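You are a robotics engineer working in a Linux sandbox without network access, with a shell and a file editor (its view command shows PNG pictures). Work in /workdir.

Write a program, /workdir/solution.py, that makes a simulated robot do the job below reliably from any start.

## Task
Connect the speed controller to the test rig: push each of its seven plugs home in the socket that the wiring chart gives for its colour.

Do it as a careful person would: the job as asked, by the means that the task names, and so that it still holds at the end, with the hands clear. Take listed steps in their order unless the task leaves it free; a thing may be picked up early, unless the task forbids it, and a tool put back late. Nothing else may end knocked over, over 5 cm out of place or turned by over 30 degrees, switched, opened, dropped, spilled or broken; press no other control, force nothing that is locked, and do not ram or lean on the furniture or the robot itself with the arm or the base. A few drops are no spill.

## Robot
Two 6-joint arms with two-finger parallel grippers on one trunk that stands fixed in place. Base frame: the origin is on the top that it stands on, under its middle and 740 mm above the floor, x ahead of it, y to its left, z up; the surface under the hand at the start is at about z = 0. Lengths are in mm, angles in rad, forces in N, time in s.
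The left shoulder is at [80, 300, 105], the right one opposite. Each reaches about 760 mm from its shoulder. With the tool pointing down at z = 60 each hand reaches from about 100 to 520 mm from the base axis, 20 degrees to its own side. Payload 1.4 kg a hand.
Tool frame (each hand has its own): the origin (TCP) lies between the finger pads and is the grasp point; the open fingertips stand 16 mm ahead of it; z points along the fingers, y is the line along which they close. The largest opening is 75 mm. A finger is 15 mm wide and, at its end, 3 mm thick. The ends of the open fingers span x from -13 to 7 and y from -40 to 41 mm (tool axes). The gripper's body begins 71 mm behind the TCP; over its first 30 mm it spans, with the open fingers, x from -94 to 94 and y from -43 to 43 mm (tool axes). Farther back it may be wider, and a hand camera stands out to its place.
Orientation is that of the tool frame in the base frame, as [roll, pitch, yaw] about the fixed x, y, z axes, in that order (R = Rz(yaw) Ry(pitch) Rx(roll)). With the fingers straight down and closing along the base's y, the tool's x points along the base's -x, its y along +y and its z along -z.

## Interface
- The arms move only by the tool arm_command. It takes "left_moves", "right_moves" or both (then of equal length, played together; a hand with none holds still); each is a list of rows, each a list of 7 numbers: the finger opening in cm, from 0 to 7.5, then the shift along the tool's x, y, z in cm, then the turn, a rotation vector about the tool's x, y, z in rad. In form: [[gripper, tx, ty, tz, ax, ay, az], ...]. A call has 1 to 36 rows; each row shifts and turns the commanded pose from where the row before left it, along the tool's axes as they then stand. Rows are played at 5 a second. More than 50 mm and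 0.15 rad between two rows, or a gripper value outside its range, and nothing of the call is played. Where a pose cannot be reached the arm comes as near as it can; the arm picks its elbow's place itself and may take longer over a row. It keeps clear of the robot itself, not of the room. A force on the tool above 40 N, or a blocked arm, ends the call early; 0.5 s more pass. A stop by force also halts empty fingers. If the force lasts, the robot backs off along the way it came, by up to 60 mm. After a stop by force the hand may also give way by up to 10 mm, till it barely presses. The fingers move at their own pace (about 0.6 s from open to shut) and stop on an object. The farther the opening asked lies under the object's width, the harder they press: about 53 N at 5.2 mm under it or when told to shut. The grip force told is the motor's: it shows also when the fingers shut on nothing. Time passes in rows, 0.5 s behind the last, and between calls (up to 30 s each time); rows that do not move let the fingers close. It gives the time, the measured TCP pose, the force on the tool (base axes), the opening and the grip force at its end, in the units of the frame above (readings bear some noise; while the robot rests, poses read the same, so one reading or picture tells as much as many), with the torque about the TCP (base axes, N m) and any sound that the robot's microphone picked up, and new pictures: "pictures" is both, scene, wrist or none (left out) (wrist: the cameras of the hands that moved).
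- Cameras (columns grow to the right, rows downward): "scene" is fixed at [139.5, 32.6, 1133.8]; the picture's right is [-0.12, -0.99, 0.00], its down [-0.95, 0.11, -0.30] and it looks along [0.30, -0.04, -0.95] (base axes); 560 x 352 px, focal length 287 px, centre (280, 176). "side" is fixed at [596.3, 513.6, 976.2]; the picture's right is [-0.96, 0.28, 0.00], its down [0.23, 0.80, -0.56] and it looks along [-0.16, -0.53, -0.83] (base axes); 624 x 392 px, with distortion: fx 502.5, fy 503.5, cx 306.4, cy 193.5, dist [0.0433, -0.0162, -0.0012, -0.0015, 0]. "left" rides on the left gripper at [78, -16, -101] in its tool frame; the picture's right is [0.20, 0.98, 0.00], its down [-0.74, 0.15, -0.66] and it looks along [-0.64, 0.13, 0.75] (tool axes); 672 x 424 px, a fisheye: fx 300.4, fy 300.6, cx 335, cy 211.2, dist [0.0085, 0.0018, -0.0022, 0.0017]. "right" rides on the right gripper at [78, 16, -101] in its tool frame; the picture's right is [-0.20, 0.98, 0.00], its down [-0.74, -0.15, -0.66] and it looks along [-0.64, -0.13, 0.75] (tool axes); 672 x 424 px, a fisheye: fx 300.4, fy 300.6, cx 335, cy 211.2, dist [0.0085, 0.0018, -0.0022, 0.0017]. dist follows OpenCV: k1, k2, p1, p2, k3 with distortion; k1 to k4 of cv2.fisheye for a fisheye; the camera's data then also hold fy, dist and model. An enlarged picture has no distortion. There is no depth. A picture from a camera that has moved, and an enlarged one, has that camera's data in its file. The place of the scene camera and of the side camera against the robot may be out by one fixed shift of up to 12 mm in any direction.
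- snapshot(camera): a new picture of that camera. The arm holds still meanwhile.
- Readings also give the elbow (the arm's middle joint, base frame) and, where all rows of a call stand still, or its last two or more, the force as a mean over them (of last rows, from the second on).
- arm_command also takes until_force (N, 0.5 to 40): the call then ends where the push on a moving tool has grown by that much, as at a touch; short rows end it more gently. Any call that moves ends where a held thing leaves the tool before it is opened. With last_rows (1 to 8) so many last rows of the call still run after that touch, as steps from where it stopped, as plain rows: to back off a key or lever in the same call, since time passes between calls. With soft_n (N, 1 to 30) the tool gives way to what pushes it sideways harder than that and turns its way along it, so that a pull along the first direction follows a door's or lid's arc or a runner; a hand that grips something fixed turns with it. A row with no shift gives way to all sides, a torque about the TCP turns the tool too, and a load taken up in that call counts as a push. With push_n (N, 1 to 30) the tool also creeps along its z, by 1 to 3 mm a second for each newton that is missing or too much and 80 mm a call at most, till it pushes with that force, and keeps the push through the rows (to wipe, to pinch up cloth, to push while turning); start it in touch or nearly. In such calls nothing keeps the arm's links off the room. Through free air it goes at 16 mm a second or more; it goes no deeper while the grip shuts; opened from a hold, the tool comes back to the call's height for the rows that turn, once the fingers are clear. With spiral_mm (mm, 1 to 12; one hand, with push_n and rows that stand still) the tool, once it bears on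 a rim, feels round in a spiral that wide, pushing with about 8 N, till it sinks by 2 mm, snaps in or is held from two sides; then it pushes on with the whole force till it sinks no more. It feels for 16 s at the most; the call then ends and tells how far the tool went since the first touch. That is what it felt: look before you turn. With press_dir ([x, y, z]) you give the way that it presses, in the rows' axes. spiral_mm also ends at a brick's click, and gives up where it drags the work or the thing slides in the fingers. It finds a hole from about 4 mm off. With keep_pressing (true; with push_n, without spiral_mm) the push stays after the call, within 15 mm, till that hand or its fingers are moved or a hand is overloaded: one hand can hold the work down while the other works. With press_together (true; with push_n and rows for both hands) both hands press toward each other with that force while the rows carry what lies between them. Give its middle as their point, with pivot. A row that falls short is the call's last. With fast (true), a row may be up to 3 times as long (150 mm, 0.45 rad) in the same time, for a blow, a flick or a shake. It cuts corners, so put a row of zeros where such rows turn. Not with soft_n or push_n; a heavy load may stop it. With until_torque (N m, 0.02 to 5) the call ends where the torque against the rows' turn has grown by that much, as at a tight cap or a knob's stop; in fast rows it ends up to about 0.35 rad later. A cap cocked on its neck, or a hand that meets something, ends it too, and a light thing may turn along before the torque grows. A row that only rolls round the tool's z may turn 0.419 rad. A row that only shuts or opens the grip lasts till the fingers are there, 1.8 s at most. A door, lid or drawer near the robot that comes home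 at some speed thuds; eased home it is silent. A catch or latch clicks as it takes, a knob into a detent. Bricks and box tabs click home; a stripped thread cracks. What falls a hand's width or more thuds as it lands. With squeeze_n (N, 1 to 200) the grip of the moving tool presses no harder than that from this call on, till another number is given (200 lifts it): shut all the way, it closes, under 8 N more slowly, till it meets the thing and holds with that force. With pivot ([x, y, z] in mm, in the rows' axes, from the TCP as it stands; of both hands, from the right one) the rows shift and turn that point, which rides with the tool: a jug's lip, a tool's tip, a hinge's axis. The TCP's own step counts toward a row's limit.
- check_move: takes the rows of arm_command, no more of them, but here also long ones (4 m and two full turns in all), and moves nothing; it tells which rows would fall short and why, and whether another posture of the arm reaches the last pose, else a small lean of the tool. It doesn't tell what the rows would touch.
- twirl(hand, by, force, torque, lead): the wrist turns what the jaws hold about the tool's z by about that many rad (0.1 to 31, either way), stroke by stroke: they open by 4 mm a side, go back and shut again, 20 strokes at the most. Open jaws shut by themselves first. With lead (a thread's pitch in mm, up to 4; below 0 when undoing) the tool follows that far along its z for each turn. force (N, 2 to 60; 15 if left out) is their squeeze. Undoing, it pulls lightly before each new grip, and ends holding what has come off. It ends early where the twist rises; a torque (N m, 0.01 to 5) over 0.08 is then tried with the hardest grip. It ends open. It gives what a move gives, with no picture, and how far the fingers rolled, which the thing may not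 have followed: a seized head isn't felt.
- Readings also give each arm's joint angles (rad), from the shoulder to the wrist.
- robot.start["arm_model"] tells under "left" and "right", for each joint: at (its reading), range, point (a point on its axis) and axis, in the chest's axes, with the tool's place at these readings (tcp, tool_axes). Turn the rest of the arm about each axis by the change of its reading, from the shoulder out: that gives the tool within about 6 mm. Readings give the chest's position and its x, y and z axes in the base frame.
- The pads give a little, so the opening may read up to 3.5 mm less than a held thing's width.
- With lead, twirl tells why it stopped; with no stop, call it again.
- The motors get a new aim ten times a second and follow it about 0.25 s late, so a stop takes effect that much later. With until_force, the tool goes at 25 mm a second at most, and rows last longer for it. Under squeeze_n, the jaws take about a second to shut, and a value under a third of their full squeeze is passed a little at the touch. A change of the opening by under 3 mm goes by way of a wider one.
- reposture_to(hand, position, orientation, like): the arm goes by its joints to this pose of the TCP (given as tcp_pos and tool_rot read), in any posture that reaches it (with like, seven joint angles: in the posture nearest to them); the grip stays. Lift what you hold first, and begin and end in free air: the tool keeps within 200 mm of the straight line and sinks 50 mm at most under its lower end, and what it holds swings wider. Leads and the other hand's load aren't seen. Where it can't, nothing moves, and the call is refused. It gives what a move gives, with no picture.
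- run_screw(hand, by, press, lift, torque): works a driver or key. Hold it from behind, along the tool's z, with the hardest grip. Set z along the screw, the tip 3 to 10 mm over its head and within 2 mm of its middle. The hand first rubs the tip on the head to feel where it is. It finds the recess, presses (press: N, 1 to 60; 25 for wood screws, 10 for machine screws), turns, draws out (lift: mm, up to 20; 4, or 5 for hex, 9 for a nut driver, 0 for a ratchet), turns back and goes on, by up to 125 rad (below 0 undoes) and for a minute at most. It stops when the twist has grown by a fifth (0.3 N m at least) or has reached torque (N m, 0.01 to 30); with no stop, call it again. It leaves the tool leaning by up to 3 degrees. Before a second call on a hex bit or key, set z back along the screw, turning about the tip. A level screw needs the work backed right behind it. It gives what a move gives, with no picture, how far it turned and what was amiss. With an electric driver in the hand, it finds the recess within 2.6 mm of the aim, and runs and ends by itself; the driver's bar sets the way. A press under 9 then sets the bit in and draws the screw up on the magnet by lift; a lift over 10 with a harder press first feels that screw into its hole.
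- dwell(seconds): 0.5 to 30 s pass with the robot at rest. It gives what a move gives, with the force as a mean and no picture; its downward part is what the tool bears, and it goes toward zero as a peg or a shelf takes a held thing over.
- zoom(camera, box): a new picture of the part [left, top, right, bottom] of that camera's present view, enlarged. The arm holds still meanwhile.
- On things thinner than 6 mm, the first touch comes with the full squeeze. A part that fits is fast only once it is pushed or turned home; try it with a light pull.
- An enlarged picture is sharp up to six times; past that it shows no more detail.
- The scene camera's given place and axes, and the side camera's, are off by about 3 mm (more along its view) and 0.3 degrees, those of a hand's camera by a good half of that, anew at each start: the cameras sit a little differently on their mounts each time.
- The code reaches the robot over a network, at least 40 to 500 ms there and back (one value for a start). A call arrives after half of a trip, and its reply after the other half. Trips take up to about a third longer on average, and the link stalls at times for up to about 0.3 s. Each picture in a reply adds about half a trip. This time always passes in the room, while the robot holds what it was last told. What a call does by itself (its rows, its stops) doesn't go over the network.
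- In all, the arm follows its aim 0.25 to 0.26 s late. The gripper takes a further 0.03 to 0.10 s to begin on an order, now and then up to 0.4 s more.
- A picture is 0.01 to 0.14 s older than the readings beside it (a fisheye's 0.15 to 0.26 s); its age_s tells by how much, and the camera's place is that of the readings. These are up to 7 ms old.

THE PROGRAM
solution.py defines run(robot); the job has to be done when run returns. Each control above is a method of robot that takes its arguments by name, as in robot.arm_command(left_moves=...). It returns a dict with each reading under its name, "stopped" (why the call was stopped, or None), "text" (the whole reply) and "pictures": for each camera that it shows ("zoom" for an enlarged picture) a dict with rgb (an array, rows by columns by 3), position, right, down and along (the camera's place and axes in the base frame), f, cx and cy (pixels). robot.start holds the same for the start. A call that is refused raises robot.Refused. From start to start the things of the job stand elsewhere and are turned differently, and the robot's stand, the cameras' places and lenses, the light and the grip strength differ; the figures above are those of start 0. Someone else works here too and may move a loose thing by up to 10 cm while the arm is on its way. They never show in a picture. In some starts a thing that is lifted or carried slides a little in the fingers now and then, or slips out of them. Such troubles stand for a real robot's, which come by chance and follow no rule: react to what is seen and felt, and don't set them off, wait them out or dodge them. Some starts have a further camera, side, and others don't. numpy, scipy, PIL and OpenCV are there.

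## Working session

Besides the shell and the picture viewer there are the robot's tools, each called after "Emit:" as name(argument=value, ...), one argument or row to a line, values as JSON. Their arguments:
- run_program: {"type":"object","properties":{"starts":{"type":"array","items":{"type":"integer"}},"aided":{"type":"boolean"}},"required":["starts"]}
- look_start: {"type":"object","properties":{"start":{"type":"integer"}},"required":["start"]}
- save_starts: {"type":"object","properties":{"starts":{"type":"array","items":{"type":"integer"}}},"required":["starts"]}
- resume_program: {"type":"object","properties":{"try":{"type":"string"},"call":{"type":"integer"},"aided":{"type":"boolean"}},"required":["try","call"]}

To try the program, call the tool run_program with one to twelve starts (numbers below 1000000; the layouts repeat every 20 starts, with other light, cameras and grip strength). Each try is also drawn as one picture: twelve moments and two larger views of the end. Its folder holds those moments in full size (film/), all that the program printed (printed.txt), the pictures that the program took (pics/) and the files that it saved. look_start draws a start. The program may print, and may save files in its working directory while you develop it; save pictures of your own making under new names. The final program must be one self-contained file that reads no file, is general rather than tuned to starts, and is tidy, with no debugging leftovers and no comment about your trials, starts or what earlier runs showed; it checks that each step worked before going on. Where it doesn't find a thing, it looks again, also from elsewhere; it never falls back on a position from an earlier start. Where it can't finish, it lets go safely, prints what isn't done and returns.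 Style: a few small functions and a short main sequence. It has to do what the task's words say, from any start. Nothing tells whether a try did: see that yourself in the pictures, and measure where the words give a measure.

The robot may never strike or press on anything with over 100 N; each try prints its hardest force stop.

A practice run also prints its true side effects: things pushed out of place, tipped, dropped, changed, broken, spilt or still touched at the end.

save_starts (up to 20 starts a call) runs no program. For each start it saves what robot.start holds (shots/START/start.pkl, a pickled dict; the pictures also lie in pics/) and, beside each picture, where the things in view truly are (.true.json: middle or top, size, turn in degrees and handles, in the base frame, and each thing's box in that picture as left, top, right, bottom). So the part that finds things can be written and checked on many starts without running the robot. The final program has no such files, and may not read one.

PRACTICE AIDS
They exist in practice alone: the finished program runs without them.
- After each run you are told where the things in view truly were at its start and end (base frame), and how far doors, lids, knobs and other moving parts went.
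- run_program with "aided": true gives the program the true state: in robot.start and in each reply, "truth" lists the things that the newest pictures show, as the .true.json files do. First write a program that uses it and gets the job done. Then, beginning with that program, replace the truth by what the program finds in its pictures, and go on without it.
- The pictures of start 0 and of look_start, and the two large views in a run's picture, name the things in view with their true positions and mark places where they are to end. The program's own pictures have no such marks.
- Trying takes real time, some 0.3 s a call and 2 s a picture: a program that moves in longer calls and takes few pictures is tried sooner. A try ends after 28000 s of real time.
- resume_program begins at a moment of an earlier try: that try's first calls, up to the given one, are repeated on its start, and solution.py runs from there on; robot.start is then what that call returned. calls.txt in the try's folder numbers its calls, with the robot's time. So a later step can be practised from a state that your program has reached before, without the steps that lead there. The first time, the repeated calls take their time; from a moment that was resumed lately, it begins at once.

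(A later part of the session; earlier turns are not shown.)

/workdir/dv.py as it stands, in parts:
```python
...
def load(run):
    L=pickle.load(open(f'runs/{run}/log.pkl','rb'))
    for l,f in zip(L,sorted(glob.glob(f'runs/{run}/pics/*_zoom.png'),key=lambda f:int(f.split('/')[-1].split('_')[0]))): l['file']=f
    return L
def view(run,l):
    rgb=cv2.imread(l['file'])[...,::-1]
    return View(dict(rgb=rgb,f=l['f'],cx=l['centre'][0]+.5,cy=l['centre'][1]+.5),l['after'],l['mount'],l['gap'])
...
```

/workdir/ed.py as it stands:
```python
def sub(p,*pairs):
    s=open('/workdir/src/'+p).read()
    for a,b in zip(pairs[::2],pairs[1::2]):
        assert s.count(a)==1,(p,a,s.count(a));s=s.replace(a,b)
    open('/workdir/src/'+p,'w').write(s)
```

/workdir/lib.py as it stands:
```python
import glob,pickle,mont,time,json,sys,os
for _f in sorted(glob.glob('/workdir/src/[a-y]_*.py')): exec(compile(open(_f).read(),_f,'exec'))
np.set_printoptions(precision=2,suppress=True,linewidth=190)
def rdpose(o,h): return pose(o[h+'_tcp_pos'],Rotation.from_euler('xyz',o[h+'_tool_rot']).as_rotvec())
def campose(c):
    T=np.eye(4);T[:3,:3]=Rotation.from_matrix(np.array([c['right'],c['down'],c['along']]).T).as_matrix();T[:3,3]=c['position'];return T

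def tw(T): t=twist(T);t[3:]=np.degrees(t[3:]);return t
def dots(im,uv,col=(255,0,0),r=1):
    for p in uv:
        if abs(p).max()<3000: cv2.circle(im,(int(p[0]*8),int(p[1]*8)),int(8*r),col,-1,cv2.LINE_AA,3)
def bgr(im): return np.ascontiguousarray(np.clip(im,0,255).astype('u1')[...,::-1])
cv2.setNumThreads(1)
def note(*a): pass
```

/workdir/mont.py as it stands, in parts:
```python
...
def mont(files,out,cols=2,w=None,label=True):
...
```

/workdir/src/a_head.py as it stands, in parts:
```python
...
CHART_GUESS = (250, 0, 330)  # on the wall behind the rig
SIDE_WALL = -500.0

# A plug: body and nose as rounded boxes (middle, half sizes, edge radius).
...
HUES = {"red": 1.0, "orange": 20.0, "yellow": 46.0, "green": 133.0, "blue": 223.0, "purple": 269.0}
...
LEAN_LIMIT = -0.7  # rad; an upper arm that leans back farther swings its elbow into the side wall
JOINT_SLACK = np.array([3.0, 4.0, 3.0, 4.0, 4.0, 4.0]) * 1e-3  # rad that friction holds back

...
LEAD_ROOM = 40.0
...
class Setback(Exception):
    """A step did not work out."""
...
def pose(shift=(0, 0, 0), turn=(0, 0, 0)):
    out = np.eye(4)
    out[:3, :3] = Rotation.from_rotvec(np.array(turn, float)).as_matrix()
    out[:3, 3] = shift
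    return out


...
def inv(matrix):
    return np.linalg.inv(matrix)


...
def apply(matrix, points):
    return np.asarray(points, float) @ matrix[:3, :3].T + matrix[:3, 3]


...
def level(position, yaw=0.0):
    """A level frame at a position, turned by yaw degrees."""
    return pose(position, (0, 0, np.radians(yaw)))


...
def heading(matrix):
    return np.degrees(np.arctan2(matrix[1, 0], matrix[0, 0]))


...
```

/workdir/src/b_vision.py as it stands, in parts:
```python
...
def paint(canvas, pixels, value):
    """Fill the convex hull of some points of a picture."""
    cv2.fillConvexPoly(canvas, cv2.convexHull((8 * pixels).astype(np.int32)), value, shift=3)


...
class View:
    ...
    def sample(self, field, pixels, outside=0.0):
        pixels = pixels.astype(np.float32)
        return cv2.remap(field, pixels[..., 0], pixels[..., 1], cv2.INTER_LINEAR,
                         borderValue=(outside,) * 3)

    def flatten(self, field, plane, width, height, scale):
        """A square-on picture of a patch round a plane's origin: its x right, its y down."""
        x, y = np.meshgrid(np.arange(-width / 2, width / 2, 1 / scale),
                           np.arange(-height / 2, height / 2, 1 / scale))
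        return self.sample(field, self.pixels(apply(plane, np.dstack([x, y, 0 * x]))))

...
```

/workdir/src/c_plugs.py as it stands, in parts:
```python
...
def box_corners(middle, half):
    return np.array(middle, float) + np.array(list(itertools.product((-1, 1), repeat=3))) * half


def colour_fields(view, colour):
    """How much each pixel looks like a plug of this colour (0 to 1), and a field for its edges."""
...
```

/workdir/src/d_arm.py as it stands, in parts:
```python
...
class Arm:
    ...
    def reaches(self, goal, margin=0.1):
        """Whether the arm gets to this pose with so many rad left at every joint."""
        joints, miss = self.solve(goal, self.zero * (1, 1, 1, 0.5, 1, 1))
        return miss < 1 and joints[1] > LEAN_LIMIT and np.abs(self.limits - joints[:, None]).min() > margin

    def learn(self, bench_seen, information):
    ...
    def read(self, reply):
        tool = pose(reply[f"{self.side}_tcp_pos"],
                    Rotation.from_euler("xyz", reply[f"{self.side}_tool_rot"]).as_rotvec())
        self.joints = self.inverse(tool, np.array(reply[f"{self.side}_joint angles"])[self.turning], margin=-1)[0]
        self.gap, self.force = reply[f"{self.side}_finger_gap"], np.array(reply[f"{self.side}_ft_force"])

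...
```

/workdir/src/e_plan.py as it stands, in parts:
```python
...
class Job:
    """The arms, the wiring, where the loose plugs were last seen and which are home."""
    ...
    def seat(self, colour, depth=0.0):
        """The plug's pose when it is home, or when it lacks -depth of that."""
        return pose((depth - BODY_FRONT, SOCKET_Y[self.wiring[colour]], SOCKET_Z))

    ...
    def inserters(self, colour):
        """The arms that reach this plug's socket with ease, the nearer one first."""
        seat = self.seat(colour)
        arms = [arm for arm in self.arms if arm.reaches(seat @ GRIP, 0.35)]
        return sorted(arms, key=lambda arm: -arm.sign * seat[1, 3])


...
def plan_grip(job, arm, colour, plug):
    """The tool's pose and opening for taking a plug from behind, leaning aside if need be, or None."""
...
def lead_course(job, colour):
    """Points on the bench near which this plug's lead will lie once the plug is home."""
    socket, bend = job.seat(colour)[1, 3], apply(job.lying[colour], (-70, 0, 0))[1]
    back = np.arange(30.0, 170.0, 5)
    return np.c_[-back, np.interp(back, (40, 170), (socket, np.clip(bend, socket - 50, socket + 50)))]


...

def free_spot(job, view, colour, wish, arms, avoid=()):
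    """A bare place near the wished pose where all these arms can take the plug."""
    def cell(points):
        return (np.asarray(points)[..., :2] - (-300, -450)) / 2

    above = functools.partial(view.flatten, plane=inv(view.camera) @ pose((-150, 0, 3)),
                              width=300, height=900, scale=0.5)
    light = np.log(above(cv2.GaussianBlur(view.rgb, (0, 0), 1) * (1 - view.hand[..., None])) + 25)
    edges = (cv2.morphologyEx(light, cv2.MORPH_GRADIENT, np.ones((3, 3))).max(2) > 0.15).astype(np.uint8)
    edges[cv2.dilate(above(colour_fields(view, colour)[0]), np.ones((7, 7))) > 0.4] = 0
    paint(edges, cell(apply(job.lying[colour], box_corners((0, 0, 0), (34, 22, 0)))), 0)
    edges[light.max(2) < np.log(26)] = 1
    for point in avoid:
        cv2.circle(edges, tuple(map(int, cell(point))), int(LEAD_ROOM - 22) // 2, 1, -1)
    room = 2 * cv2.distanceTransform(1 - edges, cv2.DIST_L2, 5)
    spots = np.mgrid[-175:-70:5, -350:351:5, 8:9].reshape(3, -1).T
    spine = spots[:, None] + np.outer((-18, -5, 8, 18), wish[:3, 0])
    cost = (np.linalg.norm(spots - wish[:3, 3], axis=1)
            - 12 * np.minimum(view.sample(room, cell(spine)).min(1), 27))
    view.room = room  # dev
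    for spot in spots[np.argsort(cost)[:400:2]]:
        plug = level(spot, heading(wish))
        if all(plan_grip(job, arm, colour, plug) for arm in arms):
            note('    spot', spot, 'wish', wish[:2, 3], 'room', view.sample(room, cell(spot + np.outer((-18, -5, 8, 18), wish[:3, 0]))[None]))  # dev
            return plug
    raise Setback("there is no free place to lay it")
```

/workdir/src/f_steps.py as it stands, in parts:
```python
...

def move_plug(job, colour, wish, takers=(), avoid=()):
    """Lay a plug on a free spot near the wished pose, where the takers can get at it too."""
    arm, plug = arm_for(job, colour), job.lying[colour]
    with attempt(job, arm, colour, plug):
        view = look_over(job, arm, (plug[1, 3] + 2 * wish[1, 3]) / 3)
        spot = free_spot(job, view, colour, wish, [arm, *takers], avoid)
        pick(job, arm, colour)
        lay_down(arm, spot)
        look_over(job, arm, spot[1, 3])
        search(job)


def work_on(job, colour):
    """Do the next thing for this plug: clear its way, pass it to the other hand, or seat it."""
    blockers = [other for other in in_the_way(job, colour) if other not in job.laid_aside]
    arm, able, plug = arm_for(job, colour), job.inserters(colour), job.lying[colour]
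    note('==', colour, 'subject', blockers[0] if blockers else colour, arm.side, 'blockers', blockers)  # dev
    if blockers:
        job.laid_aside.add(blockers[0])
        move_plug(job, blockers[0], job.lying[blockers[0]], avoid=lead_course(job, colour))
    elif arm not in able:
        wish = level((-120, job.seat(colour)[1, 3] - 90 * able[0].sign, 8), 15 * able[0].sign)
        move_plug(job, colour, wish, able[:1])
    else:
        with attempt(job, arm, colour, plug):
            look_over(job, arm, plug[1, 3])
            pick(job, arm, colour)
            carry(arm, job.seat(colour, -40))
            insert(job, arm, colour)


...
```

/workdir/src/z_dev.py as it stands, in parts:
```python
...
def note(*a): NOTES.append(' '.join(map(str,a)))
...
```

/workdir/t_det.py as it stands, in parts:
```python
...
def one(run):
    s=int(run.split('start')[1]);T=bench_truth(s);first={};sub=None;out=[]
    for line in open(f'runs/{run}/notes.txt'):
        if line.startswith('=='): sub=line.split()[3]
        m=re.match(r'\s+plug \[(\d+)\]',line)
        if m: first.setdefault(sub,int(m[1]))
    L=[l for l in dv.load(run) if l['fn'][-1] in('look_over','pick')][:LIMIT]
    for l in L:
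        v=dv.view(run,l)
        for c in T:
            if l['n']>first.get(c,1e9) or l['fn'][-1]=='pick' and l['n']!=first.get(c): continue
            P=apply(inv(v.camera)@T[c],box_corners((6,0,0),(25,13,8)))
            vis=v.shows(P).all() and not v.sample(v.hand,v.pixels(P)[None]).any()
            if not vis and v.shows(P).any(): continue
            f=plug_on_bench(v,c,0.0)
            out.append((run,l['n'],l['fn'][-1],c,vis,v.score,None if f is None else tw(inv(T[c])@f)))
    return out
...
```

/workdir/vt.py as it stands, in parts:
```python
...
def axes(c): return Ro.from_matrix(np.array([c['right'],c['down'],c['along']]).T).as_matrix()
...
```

View /workdir/runs/013_start25/film.png

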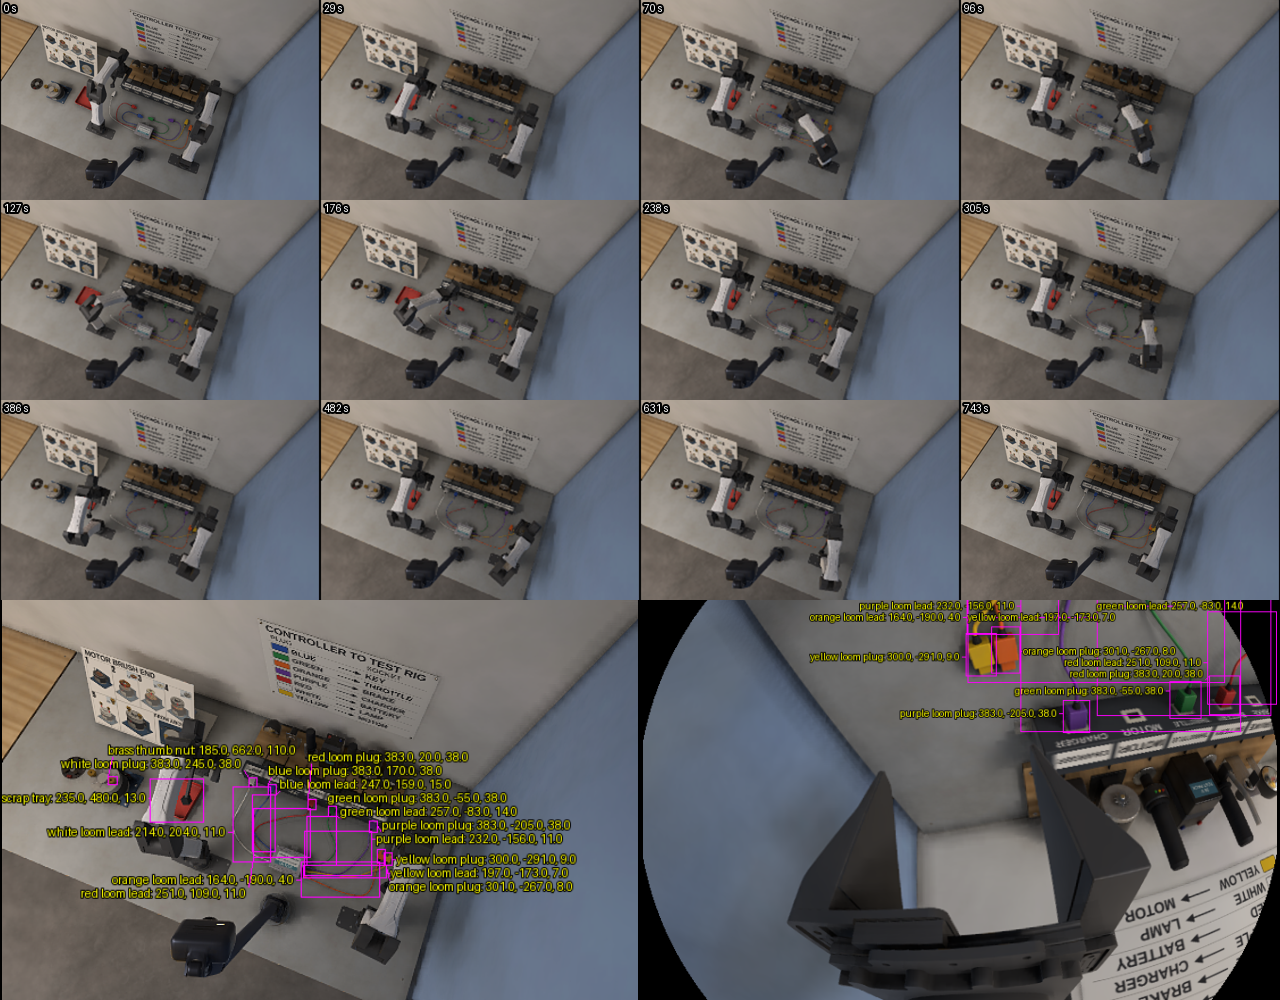

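```bash
cd /workdir && for d in runs/012_* runs/013_*; do echo "$d: $(grep -E '^==|spot|^!!' $d/notes.txt | awk '/^==/{s=$4; m=$2} /spot/{printf "%s(for %s)%s%s%s <-%s%s%s; ", s,m,$2,$3" ",$4,$7,$8" ",$9} /^!!/{printf "!! "}' | cut -c1-260)"; done
```

```text
runs/012_start20: orange(for orange)[-120-15 8] <--15.]room [[29.7; 
runs/012_start21: yellow(for purple)[-165-250 8] <--223.5]room [[35.2; 
runs/012_start22: red(for blue)[-8085 8] <-120.5]room [[27.1; orange(for orange)[-120-15 8] <--15.]room [[30.1; !! orange(for orange)[-120-15 8] <--15.]room [[29.7; !! orange(for orange)[-120-15 8] <--15.]room [[29.7; !! orange(for orange)[-120-15 8] <--15.]room [[29.7; !! oran
runs/012_start23: orange(for orange)[-120-15 8] <--15.]room [[29.4; 
runs/012_start24: yellow(for purple)[-75 -330 <-[-76. -234.7]; orange(for yellow)[-75 -275 <-[-108.-278.1] room; 
runs/012_start26: 
runs/012_start27: 
runs/012_start28: 
runs/012_start29: yellow(for purple)[-85 -265 <-[-64.7 -198.9]; 
runs/012_start30: red(for blue)[-7580 8] <-142.1]room [[28.3; yellow(for purple)[-145-255 8] <--89.8-232.3] room; orange(for orange)[-120-15 8] <--15.]room [[31.; 
runs/012_start31: orange(for orange)[-120-15 8] <--15.]room [[31.4; 
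runs/012_start32: orange(for orange)[-120-15 8] <--15.]room [[29.7; 
runs/013_start22: red(for blue)[-7540 8] <-120.4]room [[26.9; yellow(for purple)[-110-175 8] <--66.6-250.5] room; orange(for orange)[-120-15 8] <--15.]room [[31.; 
runs/013_start25: red(for blue)[-9080 8] <-138.1]room [[30.5; yellow(for purple)[-75 -340 <-[-70.2 -247.6]; !! !! !! !! !! !! !! !! !! !! !! !! !! !! !! !! !! !! !! !! !! !! !! !! 
runs/013_start27: red(for blue)[-9075 8] <-118.5]room [[27.2; yellow(for purple)[-90 -160 <-[-51.3 -219.8]; !! !! !! 
runs/013_start28: red(for blue)[-100200 8] <-154.7]room [[30.7; yellow(for purple)[-110-255 8] <--53.2-210.5] room; orange(for orange)[-120-15 8] <--15.]room [[30.1; 
runs/013_start31: yellow(for purple)[-140-345 8] <--243.] room; orange(for orange)[-120-15 8] <--15.]room [[30.6; 
runs/013_start33: red(for blue)[-14565 8] <-137.8]room [[27.7; yellow(for purple)[-155-260 8] <--71.7-243.1] room; orange(for orange)[-120-15 8] <--15.]room [[31.; 
runs/013_start34: red(for blue)[-115200 8] <-132.1]room [[44.3; 
runs/013_start35: red(for blue)[-115200 8] <-149.3]room [[26.1; yellow(for purple)[-170-245 8] <--79.5-246.2] room; orange(for orange)[-120-15 8] <--15.]room [[31.4; 
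runs/013_start36: red(for blue)[-115190 8] <-134.8]room [[52.7; yellow(for purple)[-120-175 8] <--238.4]room [[27.9; orange(for orange)[-120-15 8] <--15.]room [[31.; 
runs/013_start37: red(for blue)[-75210 8] <-133.8]room [[40.3; yellow(for purple)[-115-260 8] <--71.3-219.9] room; orange(for orange)[-120-15 8] <--15.]room [[30.1; 
runs/013_start38: red(for blue)[-75205 8] <-119.9]room [[52.; yellow(for purple)[-145-250 8] <--48.2-211.2] room; orange(for orange)[-120-15 8] <--15.]room [[29.7; !! 
runs/013_start39: yellow(for purple)[-110-285 8] <--62.-251.5] room; red(for blue)[-95220 8] <-138.2]room [[26.1; !! !! !! !! !! !! !! !! !! !! !! !! !! !! !! !! !! !! !! !! !! !! 
```

```bash
cd /workdir && cat dv.py; ls runs/013_start39; grep -v "rig \[" runs/013_start39/notes.txt | grep -E "^==|spot|^!!|\*\[" | cut -c1-150 | head -40
```

```text
from lib import *
def load(run):
    L=pickle.load(open(f'runs/{run}/log.pkl','rb'))
    for l,f in zip(L,sorted(glob.glob(f'runs/{run}/pics/*_zoom.png'),key=lambda f:int(f.split('/')[-1].split('_')[0]))): l['file']=f
    return L
def view(run,l):
    rgb=cv2.imread(l['file'])[...,::-1]
    return View(dict(rgb=rgb,f=l['f'],cx=l['centre'][0]+.5,cy=l['centre'][1]+.5),l['after'],l['mount'],l['gap'])
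def draw(run,l):
    v=view(run,l);im=cv2.imread(l['file'])[...,::-1].copy();N=l['notes']
    X=apply(inv(l['after']),rig_model(())[1][0]);dots(im,v.pixels(X[X[:,2]>20]),(0,255,0),1)
    for c,p,held in N.get('plugs',()):
        up=np.eye(3)[np.argmax(abs((l['after']@p)[2,:3]))]
        dots(im,v.pixels(apply(p,rear_outline(p,26)[0] if held else plug_outline(p,c,up)[0])),(0,255,255),1.3)
    for f,e,s in N.get('tips',()): cv2.polylines(im,[cv2.convexHull(v.pixels(apply(f,e)).astype('i'))],True,(255,0,0))
    cv2.putText(im,'%d %s %s'%(l['n'],l['side'][0],l['fn'][-1]),(5,25),0,.9,(255,255,0),2)
    return bgr(im)
if __name__=='__main__':
    run=sys.argv[1];L=load(run);a=sys.argv[4:]
    sel=[l for l in L if not a or any((int(x.split('-')[0])<=l['n']<=int(x.split('-')[-1])) if x[0].isdigit() else x in l['fn'][-1] for x in a)]
    mont.mont([draw(run,l) for l in sel],'v/a.png',int(sys.argv[2]),int(sys.argv[3]))
calls.txt
film
film.png
log.pkl
notes.txt
pics
printed.txt
solution.py
== purple subject yellow right blockers ['yellow']
    spot [-110 -285    8] wish [ -62.  -251.5] room [[28.1 27.2 26.  26.8]]
== purple subject purple right blockers []
  *[64] 129s  heard: snap
== green subject green right blockers []
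  *[112] 195s  heard: snap
== blue subject red left blockers ['red']
    spot [-95 220   8] wish [-75.7 138.2] room [[26.1 39.  33.5 26.1]]
== blue subject blue left blockers []
  *[149] 273s  heard: snap
== red subject red left blockers []
!! red it is no longer where it was
== red subject red left blockers []
!! red it is no longer where it was
== red subject red left blockers []
!! red it is no longer where it was
== yellow subject yellow right blockers []
  *[196] 376s  heard: snap
== white subject white left blockers []
!! white it does not sit well in the fingers
== white subject white left blockers []
!! white it does not sit well in the fingers
== white subject white left blockers []
!! white it does not sit well in the fingers
== orange subject orange right blockers []
  *[292] 567s  heard: snap
== red subject red left blockers []
!! red the socket is not to be seen
== red subject red left blockers []
!! red it is no longer where it was
== red subject red left blockers []
!! red it is no longer where it was
== white subject white left blockers []
!! white it is no longer where it was
== white subject white left blockers []
!! white it is no longer where it was
== white subject white left blockers []
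  *[369] 744s  heard: snap
== red subject red left blockers []
!! red the hand cannot get at it
```

```bash
cd /workdir && cat lib.py; cat t_elbow3.py | head -50; cat mont.py
```

```text
import glob,pickle,mont,time,json,sys,os
for _f in sorted(glob.glob('/workdir/src/[a-y]_*.py')): exec(compile(open(_f).read(),_f,'exec'))
np.set_printoptions(precision=2,suppress=True,linewidth=190)
def rdpose(o,h): return pose(o[h+'_tcp_pos'],Rotation.from_euler('xyz',o[h+'_tool_rot']).as_rotvec())
def campose(c):
    T=np.eye(4);T[:3,:3]=Rotation.from_matrix(np.array([c['right'],c['down'],c['along']]).T).as_matrix();T[:3,3]=c['position'];return T

def tw(T): t=twist(T);t[3:]=np.degrees(t[3:]);return t
def dots(im,uv,col=(255,0,0),r=1):
    for p in uv:
        if abs(p).max()<3000: cv2.circle(im,(int(p[0]*8),int(p[1]*8)),int(8*r),col,-1,cv2.LINE_AA,3)
def bgr(im): return np.ascontiguousarray(np.clip(im,0,255).astype('u1')[...,::-1])
cv2.setNumThreads(1)
def note(*a): pass
from t_elbow import *
arm=make('right')
for p in ((260, 310, 130, 0), (400, 260, 240, 60), (250, 320, 170, 10)): go(arm,str(p),hand_pose((p[0],-p[1],p[2]),0,p[3]))
for p in ((300, 90, 200, 40), (260, 60, 190, 36), (330, 150, 220, 35), (230, 20, 180, 28)): go(arm,str(p),hand_pose((p[0],-p[1],p[2]),8,p[3]))
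go(arm,'park',hand_pose((290,-325,185),0,15))
import sys,cv2,numpy as np
def mont(files,out,cols=2,w=None,label=True):
    ims=[cv2.imread(f) if isinstance(f,str) else f for f in files]
    if w: ims=[cv2.resize(i,(w,int(i.shape[0]*w/i.shape[1])),interpolation=cv2.INTER_AREA if w<i.shape[1] else cv2.INTER_CUBIC) for i in ims]
    H=max(i.shape[0] for i in ims);W=max(i.shape[1] for i in ims)
    rows=(len(ims)+cols-1)//cols
    M=np.zeros((rows*H,cols*W,3),np.uint8)
    for k,i in enumerate(ims):
        M[k//cols*H:k//cols*H+i.shape[0],k%cols*W:k%cols*W+i.shape[1]]=i
        if label and isinstance(files[k],str): cv2.putText(M,files[k].split('/')[-1][:-4],(k%cols*W+4,k//cols*H+14),0,0.5,(0,255,255),1)
    cv2.imwrite(out,M)
if __name__=='__main__':
    mont(sys.argv[4:],sys.argv[1],int(sys.argv[2]),int(sys.argv[3]) or None)
```

```bash
cd /workdir && cat t_elbow.py | head -30
cat > t_spot.py <<'EOF'
from dv import *
import re
class R:
    Refused=RuntimeError
    def __init__(s,n): s.start=pickle.load(open(f'shots/{n}/start.pkl','rb'))
def mkjob(start):
    n=start%20;job=Job(R(n))
    fx={5:390,9:440}.get(n,490);y0={2:70,7:70,8:70,6:-30,19:-30}.get(n,20)
    for a in job.arms: a.bench=pose((fx,y0,0))
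    job.wiring=dict(blue=5,green=2,orange=4,purple=0,red=3,white=6,yellow=1)
    return job
def cases(run):
    start=int(run.split('start')[1]);job=mkjob(start);L={l['n']:l for l in load(run)};last=None
    for line in open(f'runs/{run}/notes.txt'):
        w=line.replace('[',' ').replace(']',' ').split()
        if not w: continue
        if w[0]=='!!': return
        if w[0]=='see':
            last=int(w[1]);v=list(map(float,w[4:]));job.lying[w[2]]=level(v[:3],v[4]);job.first_y.setdefault(w[2],v[1])
        if w[0]=='==': main,subj,side=w[1],w[3],w[4]
        if 'snap' in line and main in job.lying: job.home.add(main);job.lying.pop(main)
        if w[0]=='spot': yield job,main,subj,side,view(run,L[last]),list(map(float,w[1:4]))
if __name__=='__main__':
    ims=[]
    for run in sorted(os.path.basename(d) for p in sys.argv[2:] for d in glob.glob(f'runs/{p}*')):
        for job,main,subj,side,v,old in cases(run):
            if subj!=sys.argv[1]: continue
            arm=job.arms[side=='right']
            try:
                if main==subj:
                    able=job.inserters(subj);spot=free_spot(job,v,subj,relay_place(job,subj,able[0]),[arm,able[0]])
                else: spot=free_spot(job,v,subj,job.lying[subj],[arm],main)
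            except Setback as e: print(run,e);continue
            print(run,subj,job.lying[subj][:2,3].round(),'old',old[:2],'new',spot[:2,3])
            cy=job.lying[subj][1,3]*.8 if main!=subj else 0
            P=inv(v.camera)@pose((-110,cy,4))@pose(turn=(0,0,-np.pi/2))@pose(turn=(np.pi,0,0))
            im=np.clip(v.flatten(v.rgb,P,320,260,1)*1.3,0,255).astype('u1').copy()
            px=lambda p:np.c_[160-(p[:,1]-cy),130-(p[:,0]+110)]
            cv2.polylines(im,[cv2.convexHull(px(apply(spot,box_corners((2,0,0),(23,10.5,0)))).astype('i'))],True,(0,255,255),1)
            if main!=subj: dots(im,px(lead_course(job,main)),(255,0,255),1)
            cv2.putText(im,run,(3,12),0,.4,(255,255,255),1);ims.append(bgr(im))
    mont.mont(ims,'v/a.png',4)
EOF
```

```text
from lib import *
st=pickle.load(open('shots/7/start.pkl','rb'))
def links(arm,j):
    chain=np.eye(4);pts=[]
    for (p,a),ang in zip(arm.axes,j-arm.zero):
        pts.append(apply(chain,p));l=pose(p,a*ang);l[:3,3]-=l[:3,:3]@p;chain=chain@l
    return np.array(pts)
class R: start=st
def make(side):
    arm=Arm(R,side);arm.log=[]
    def play(targets,**k):
        for j in targets: arm.log.append(np.r_[links(arm,j)[2,:2],links(arm,j)[3,1],np.abs(arm.limits-j[:,None]).min(),np.abs(j-arm.joints).max()]);arm.joints=arm.command=j
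    arm.play=play;return arm
def go(arm,name,*g):
    arm.log=[];arm.go(*g);L=np.array(arm.log);s=arm.sign
    print('   %-26s elbow x %4.0f out %3.0f wrist out %3.0f limit %.2f step %.2f miss %.0f'%(name,L[:,0].min(),(s*L[:,1]).max(),(s*L[:,2]).max(),L[:,3].min(),L[:,4].max(),np.linalg.norm(tw(inv(g[-1])@arm.tool()))))
if __name__=='__main__':
    arm=make('right')
    for p in ((250,310,130,0),(230,320,170,10),(380,300,240,60)): go(arm,str(p),hand_pose((p[0],-p[1],p[2]),0,p[3]))
    for p in ((300,90,200,40),(260,60,190,36),(330,150,220,35),(230,20,180,28)): go(arm,str(p),hand_pose((p[0],-p[1],p[2]),8,p[3]))
    for face,y0 in ((490,70),(390,20)):
        arm.bench=level((face,y0,0));print('face',face,'wall at',y0-500,'elbow may be out to',500-y0-80)
        go(arm,'park',hand_pose((-190,-340,185),0,15))
        for x in (-190,-130,-280):
            for y in (170,300,60): go(arm,'look %d %d'%(x,y),hand_pose((x,-y,190),0,15))
        go(arm,'park',hand_pose((-190,-340,185),0,15))
    arm=make('left')
    for face,y0 in ((490,70),(390,20)):
        arm.bench=level((face,y0,0));print('left face',face)
        go(arm,'rig',inv(arm.bench)@hand_pose((300,90,200),-8,40))
```

```bash
cd /workdir && cp -r src src_013 && cat > /tmp/e.py <<'EOF'
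from ed import sub
sub('a_head.py','SIDE_WALL = -500.0\n','CONTROLLER = np.array([-215.0, 0.0, 0.0])  # bolted down; the leads start here\nSIDE_WALL = -500.0\n',
 'JOINT_SLACK =','ARM_REACH = 530.0  # farther out, the arm is too stretched to push straight\nJOINT_SLACK =')
sub('d_arm.py','''        return miss < 1 and joints[1] > LEAN_LIMIT and np.abs(self.limits - joints[:, None]).min() > margin
''','''        stretch = np.linalg.norm((self.bench @ goal)[:2, 3] - self.axes[0][0][:2])
        return (miss < 1 and stretch < ARM_REACH and joints[1] > LEAN_LIMIT
                and np.abs(self.limits - joints[:, None]).min() > margin)
''')
sub('e_plan.py','''def free_spot(job, view, colour, wish, arms, avoid=()):
    """A bare place near the wished pose where all these arms can take the plug."""
''','''def relay_place(job, colour, taker):
    """Where a plug is best left for the other hand."""
    return level((-120, job.seat(colour)[1, 3] - 90 * taker.sign, 8), 15 * taker.sign)


def free_spot(job, view, colour, wish, arms, makes_way_for=None):
    """A bare place near the wished pose, within the lead's length, where all these arms can take the plug."""
''','''    for point in avoid:
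''','''    for point in lead_course(job, makes_way_for) if makes_way_for else ():
''','''    spots = np.mgrid[-175:-70:5, -350:351:5, 8:9].reshape(3, -1).T
    spine = spots[:, None] + np.outer((-18, -5, 8, 18), wish[:3, 0])
    cost = (np.linalg.norm(spots - wish[:3, 3], axis=1)
            - 12 * np.minimum(view.sample(room, cell(spine)).min(1), 27))
''','''    spots = np.mgrid[-175:-49:5, -350:351:5, 8:9].reshape(3, -1).T
    spine = spots[:, None] + np.outer((-18, -5, 8, 18), wish[:3, 0])
    span = np.linalg.norm(spots - CONTROLLER, axis=1)
    lead = max(np.linalg.norm(at[:3, 3] - CONTROLLER) for at in (job.lying[colour], job.seat(colour)))
    cost = (np.linalg.norm(spots - wish[:3, 3], axis=1) + 0.5 * span + 10 * np.maximum(span - lead, 0)
            - 12 * np.minimum(view.sample(room, cell(spine)).min(1), 23))
''')
sub('f_steps.py','takers=(), avoid=()):','takers=(), makes_way_for=None):','[arm, *takers], avoid)','[arm, *takers], makes_way_for)',
'avoid=lead_course(job, colour))','makes_way_for=colour)',
'''        wish = level((-120, job.seat(colour)[1, 3] - 90 * able[0].sign, 8), 15 * able[0].sign)
        move_plug(job, colour, wish, able[:1])
''','''        move_plug(job, colour, relay_place(job, colour, able[0]), able[:1])
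''')
EOF
python /tmp/e.py; python t_spot.py red 012 013; cp v/a.png v/red.png; python t_spot.py yellow 012 013; cp v/a.png v/yellow.png
```

```text
Traceback (most recent call last):
  File "/workdir/t_spot.py", line 26, in <module>
    for job,main,subj,side,v,old in cases(run):
                                    ~~~~~^^^^^
  File "/workdir/t_spot.py", line 19, in cases
    last=int(w[1]);v=list(map(float,w[4:]));job.lying[w[2]]=level(v[:3],v[4]);job.first_y.setdefault(w[2],v[1])
ValueError: invalid literal for int() with base 10: 'red'
Traceback (most recent call last):
  File "/workdir/t_spot.py", line 26, in <module>
    for job,main,subj,side,v,old in cases(run):
                                    ~~~~~^^^^^
  File "/workdir/t_spot.py", line 19, in cases
    last=int(w[1]);v=list(map(float,w[4:]));job.lying[w[2]]=level(v[:3],v[4]);job.first_y.setdefault(w[2],v[1])
ValueError: invalid literal for int() with base 10: 'red'
```

```bash
cd /workdir && grep -m3 "see" runs/012_start22/notes.txt; sed -i "s/        if w\[0\]=='see':/        if w[0]=='see':\n            if not w[1].isdigit(): w.insert(1,'0')/" t_spot.py && sed -i "s/view(run,L\[last\])/view(run,next(rooms))/; s/;last=None/;last=None;rooms=(l for l in L.values() if 'room' in l['notes'])/" t_spot.py;  python t_spot.py red 012 013; cp v/a.png v/red.png; python t_spot.py yellow 012 013; cp v/a.png v/yellow.png
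```

```text
    see white 0.97 [-72.6 242.9   8.    0.   -8.2]
    see red 0.78 [-80.  119.3   8.2   0.1 -88.1]
    see blue 0.9 [-133.5   74.8    7.9    0.   -88.3]
012_start22 red [-79. 119.] old [-80.0, 85.0] new [-85.  85.]
012_start30 red [-97. 142.] old [-75.0, 80.0] new [-70.  85.]
013_start22 red [-80. 120.] old [-75.0, 40.0] new [-55.  85.]
013_start25 red [-96. 137.] old [-90.0, 80.0] new [-95.  85.]
013_start27 red [-98. 118.] old [-90.0, 75.0] new [-110.   75.]
013_start28 red [-99. 155.] old [-100.0, 200.0] new [-75.  80.]
013_start33 red [-99. 138.] old [-145.0, 65.0] new [-145.   70.]
013_start34 red [-79. 132.] old [-115.0, 200.0] new [-65.  80.]
013_start35 red [-108.  149.] old [-115.0, 200.0] new [-155.   70.]
013_start36 red [-92. 135.] old [-115.0, 190.0] new [-90.  60.]
013_start37 red [-35. 134.] old [-75.0, 210.0] new [-55.  60.]
013_start38 red [-35. 120.] old [-75.0, 205.0] new [-55.  80.]
013_start39 red [-75. 138.] old [-95.0, 220.0] new [-70.  90.]
012_start21 yellow [-116. -224.] old [-165.0, -250.0] new [-100. -170.]
012_start24 yellow [ -76. -235.] old [-75.0, -330.0] new [-140. -175.]
012_start29 yellow [ -65. -199.] old [-85.0, -265.0] new [-140.  -95.]
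012_start30 yellow [ -90. -232.] old [-145.0, -255.0] new [-115. -170.]
013_start22 yellow [ -66. -249.] old [-110.0, -175.0] new [-105. -180.]
013_start25 yellow [ -70. -248.] old [-75.0, -340.0] new [-145. -175.]
013_start27 yellow [ -51. -220.] old [-90.0, -160.0] new [ -90. -160.]
013_start28 yellow [ -53. -210.] old [-110.0, -255.0] new [ -50. -170.]
013_start31 yellow [-121. -243.] old [-140.0, -345.0] new [ -55. -180.]
013_start33 yellow [ -72. -243.] old [-155.0, -260.0] new [-115. -260.]
013_start35 yellow [ -79. -246.] old [-170.0, -245.0] new [-100. -155.]
013_start36 yellow [-110. -238.] old [-120.0, -175.0] new [-125. -180.]
013_start37 yellow [ -72. -219.] old [-115.0, -260.0] new [-100. -145.]
013_start38 yellow [ -48. -211.] old [-145.0, -250.0] new [-125. -250.]
013_start39 yellow [ -62. -251.] old [-110.0, -285.0] new [-155. -235.]
```

View /workdir/v/red.png

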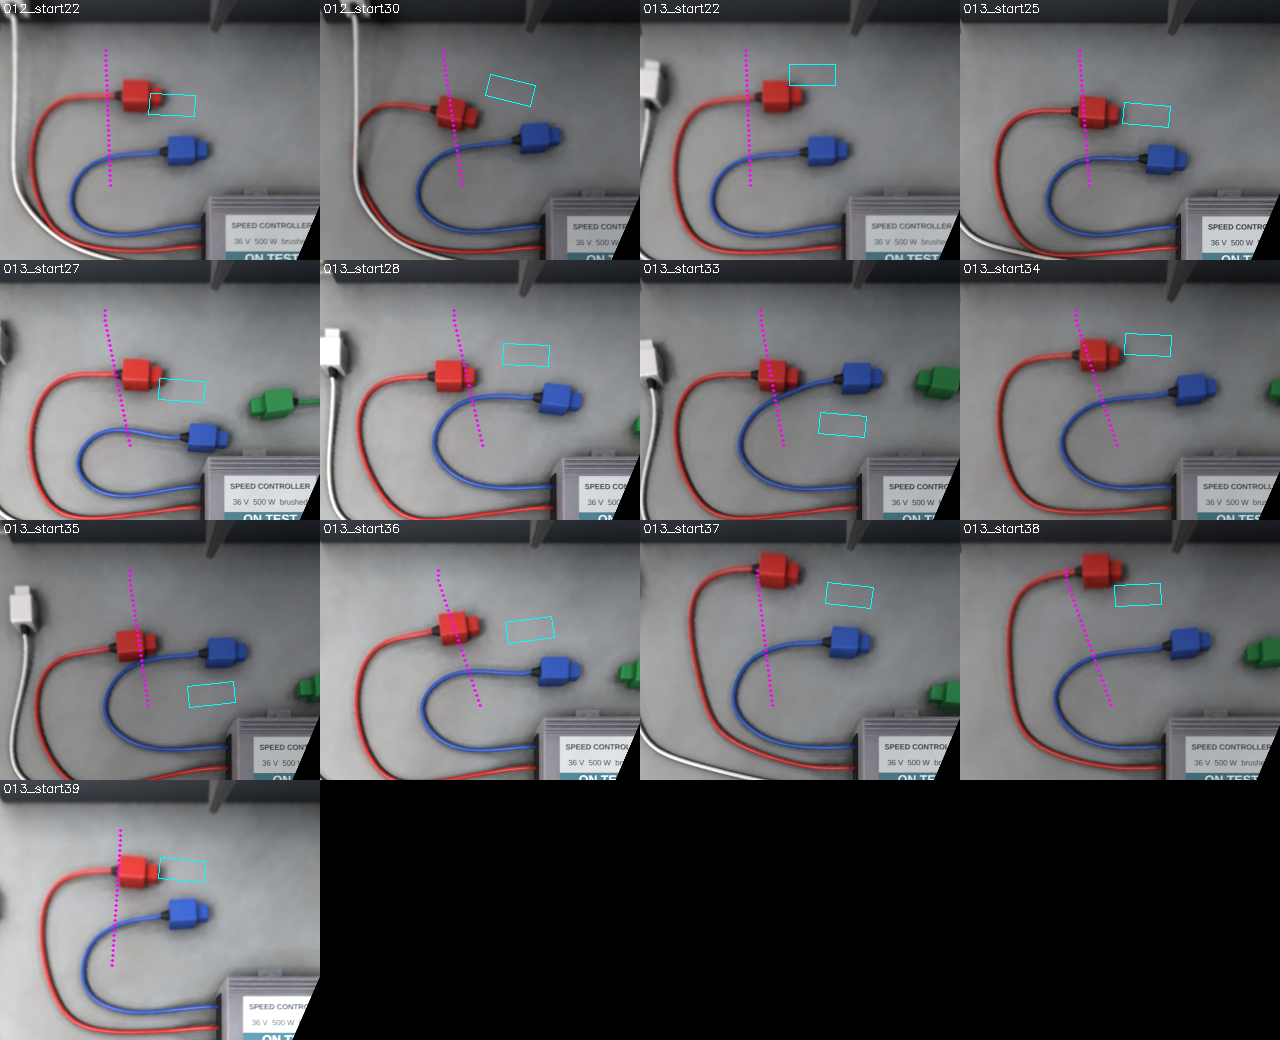

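View /workdir/v/yellow.png

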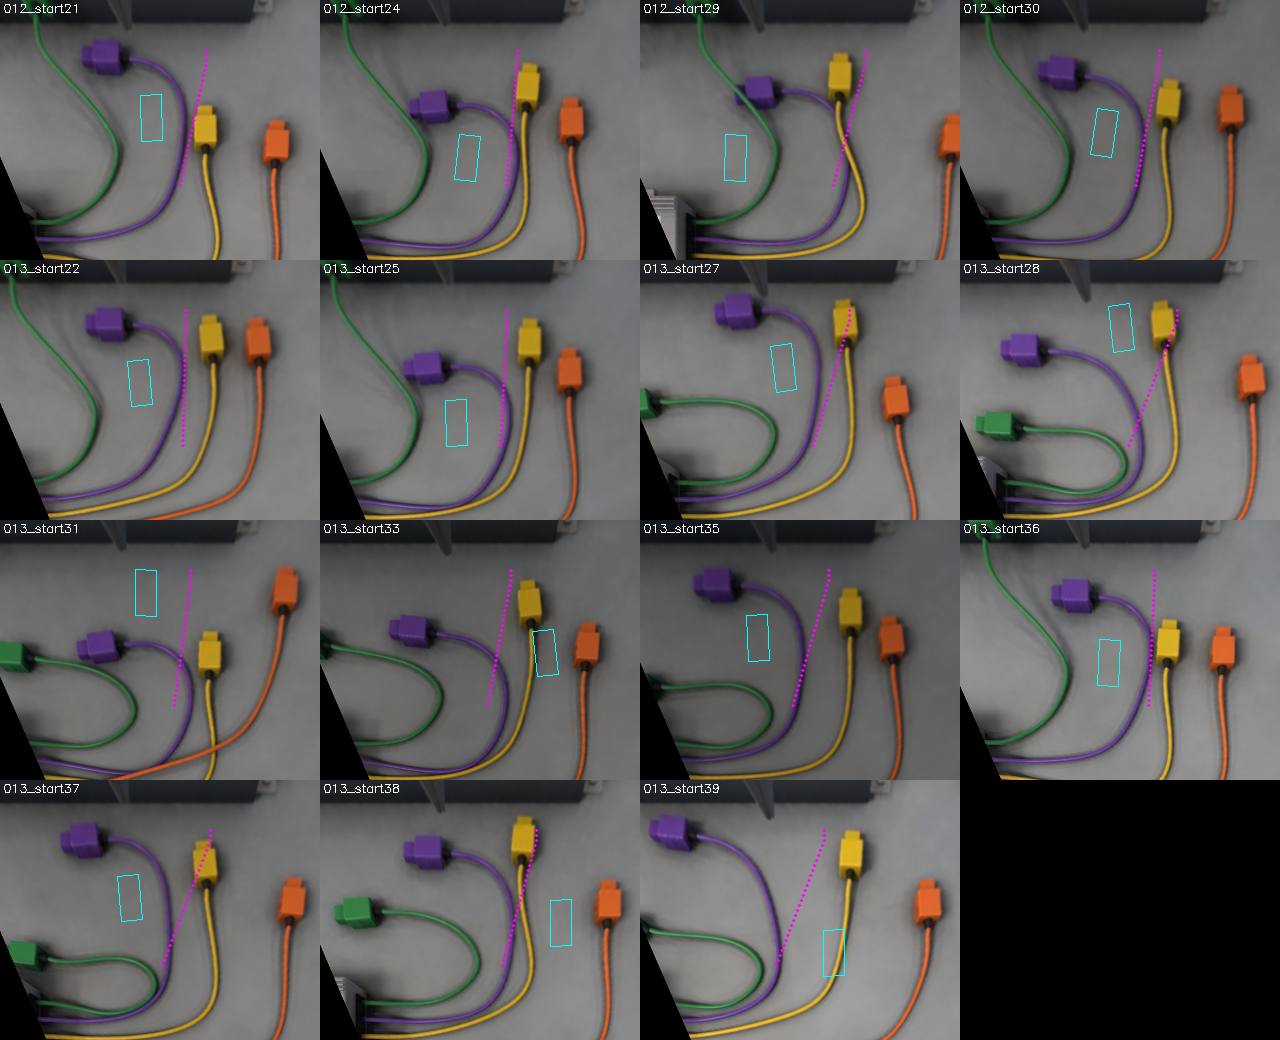

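```bash
cd /workdir && cat > /tmp/e.py <<'EOF'
from ed import sub
s=open('src/e_plan.py').read()
i=s.index('def free_spot')
s=s[:i]+'''def cell(points):
    """Where points of the bench frame lie in a bench map."""
    return (np.asarray(points)[..., :2] - (-300, -450)) / 2


def bench_maps(view, colour, plug):
    """Maps of the bench without this plug and its lead: what is not bare, and where other leads lie."""
    above = functools.partial(view.flatten, plane=inv(view.camera) @ pose((-150, 0, 3)),
                              width=300, height=900, scale=0.5)
    coloured = {name: above(colour_fields(view, name)[0]) for name in {*HUES, colour}}
    light = np.log(above(cv2.GaussianBlur(view.rgb, (0, 0), 1) * (1 - view.hand[..., None])) + 25)
    used = (cv2.morphologyEx(light, cv2.MORPH_GRADIENT, np.ones((3, 3))).max(2) > 0.15).astype(np.uint8)
    used[cv2.dilate(coloured.pop(colour), np.ones((7, 7))) > 0.4] = 0
    paint(used, cell(apply(plug, box_corners((0, 0, 0), (34, 22, 0)))), 0)
    leads = np.maximum.reduce(list(coloured.values()))
    used[(light.max(2) < np.log(26)) | (leads > 0.5)] = 1
    return used, leads


def free_spot(job, view, colour, wish, arms, makes_way_for=None):
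    """A bare place near the wished pose where all these arms can take the plug.

    It is within the lead's length and, if that can be had, on this side of the other leads.
    """
    plug = job.lying[colour]
    used, leads = bench_maps(view, colour, plug)
    for point in lead_course(job, makes_way_for) if makes_way_for else ():
        cv2.circle(used, tuple(map(int, cell(point))), int(LEAD_ROOM - 22) // 2, 1, -1)
    room = 2 * cv2.distanceTransform(1 - used, cv2.DIST_L2, 5)
    spots = np.mgrid[-175:-49:5, -350:351:5, 8:9].reshape(3, -1).T
    spine = spots[:, None] + np.outer((-18, -5, 8, 18), wish[:3, 0])
    way = np.linspace(plug[:3, 3], spots, 50, axis=1)
    span = np.linalg.norm(spots - CONTROLLER, axis=1)
    length = max(np.linalg.norm(at[:3, 3] - CONTROLLER) for at in (plug, job.seat(colour)))
    cost = (np.linalg.norm(spots - wish[:3, 3], axis=1) + 0.3 * span + 5 * np.maximum(span - length, 0)
            + 120 * (view.sample(leads, cell(way)).max(1) > 0.4)
            - 12 * np.minimum(view.sample(room, cell(spine)).min(1), 24))
    view.room = room  # dev
    for spot in spots[np.argsort(cost)[:400:2]]:
        if all(plan_grip(job, arm, colour, level(spot, heading(wish))) for arm in arms):
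            note('    spot', spot, 'wish', wish[:2, 3], 'room', view.sample(room, cell(spot + np.outer((-18, -5, 8, 18), wish[:3, 0]))[None]))  # dev
            return level(spot, heading(wish))
    raise Setback("there is no free place to lay it")
'''
open('src/e_plan.py','w').write(s)
EOF
python /tmp/e.py; python t_spot.py red 012 013 >/dev/null; cp v/a.png v/red.png; python t_spot.py yellow 012 013; cp v/a.png v/yellow.png
```

```text
012_start21 yellow [-116. -224.] old [-165.0, -250.0] new [-165. -255.]
012_start24 yellow [ -76. -235.] old [-75.0, -330.0] new [-175. -250.]
012_start29 yellow [ -65. -199.] old [-85.0, -265.0] new [-150. -245.]
012_start30 yellow [ -90. -232.] old [-145.0, -255.0] new [-165. -255.]
013_start22 yellow [ -66. -249.] old [-110.0, -175.0] new [-155. -265.]
013_start25 yellow [ -70. -248.] old [-75.0, -340.0] new [-170. -260.]
013_start27 yellow [ -51. -220.] old [-90.0, -160.0] new [-175. -240.]
013_start28 yellow [ -53. -210.] old [-110.0, -255.0] new [-130. -245.]
013_start31 yellow [-121. -243.] old [-140.0, -345.0] new [ -55. -180.]
013_start33 yellow [ -72. -243.] old [-155.0, -260.0] new [-125. -260.]
013_start35 yellow [ -79. -246.] old [-170.0, -245.0] new [-165. -240.]
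013_start36 yellow [-110. -238.] old [-120.0, -175.0] new [-120. -180.]
013_start37 yellow [ -72. -219.] old [-115.0, -260.0] new [-165. -240.]
013_start38 yellow [ -48. -211.] old [-145.0, -250.0] new [-130. -250.]
013_start39 yellow [ -62. -251.] old [-110.0, -285.0] new [-155. -235.]
```

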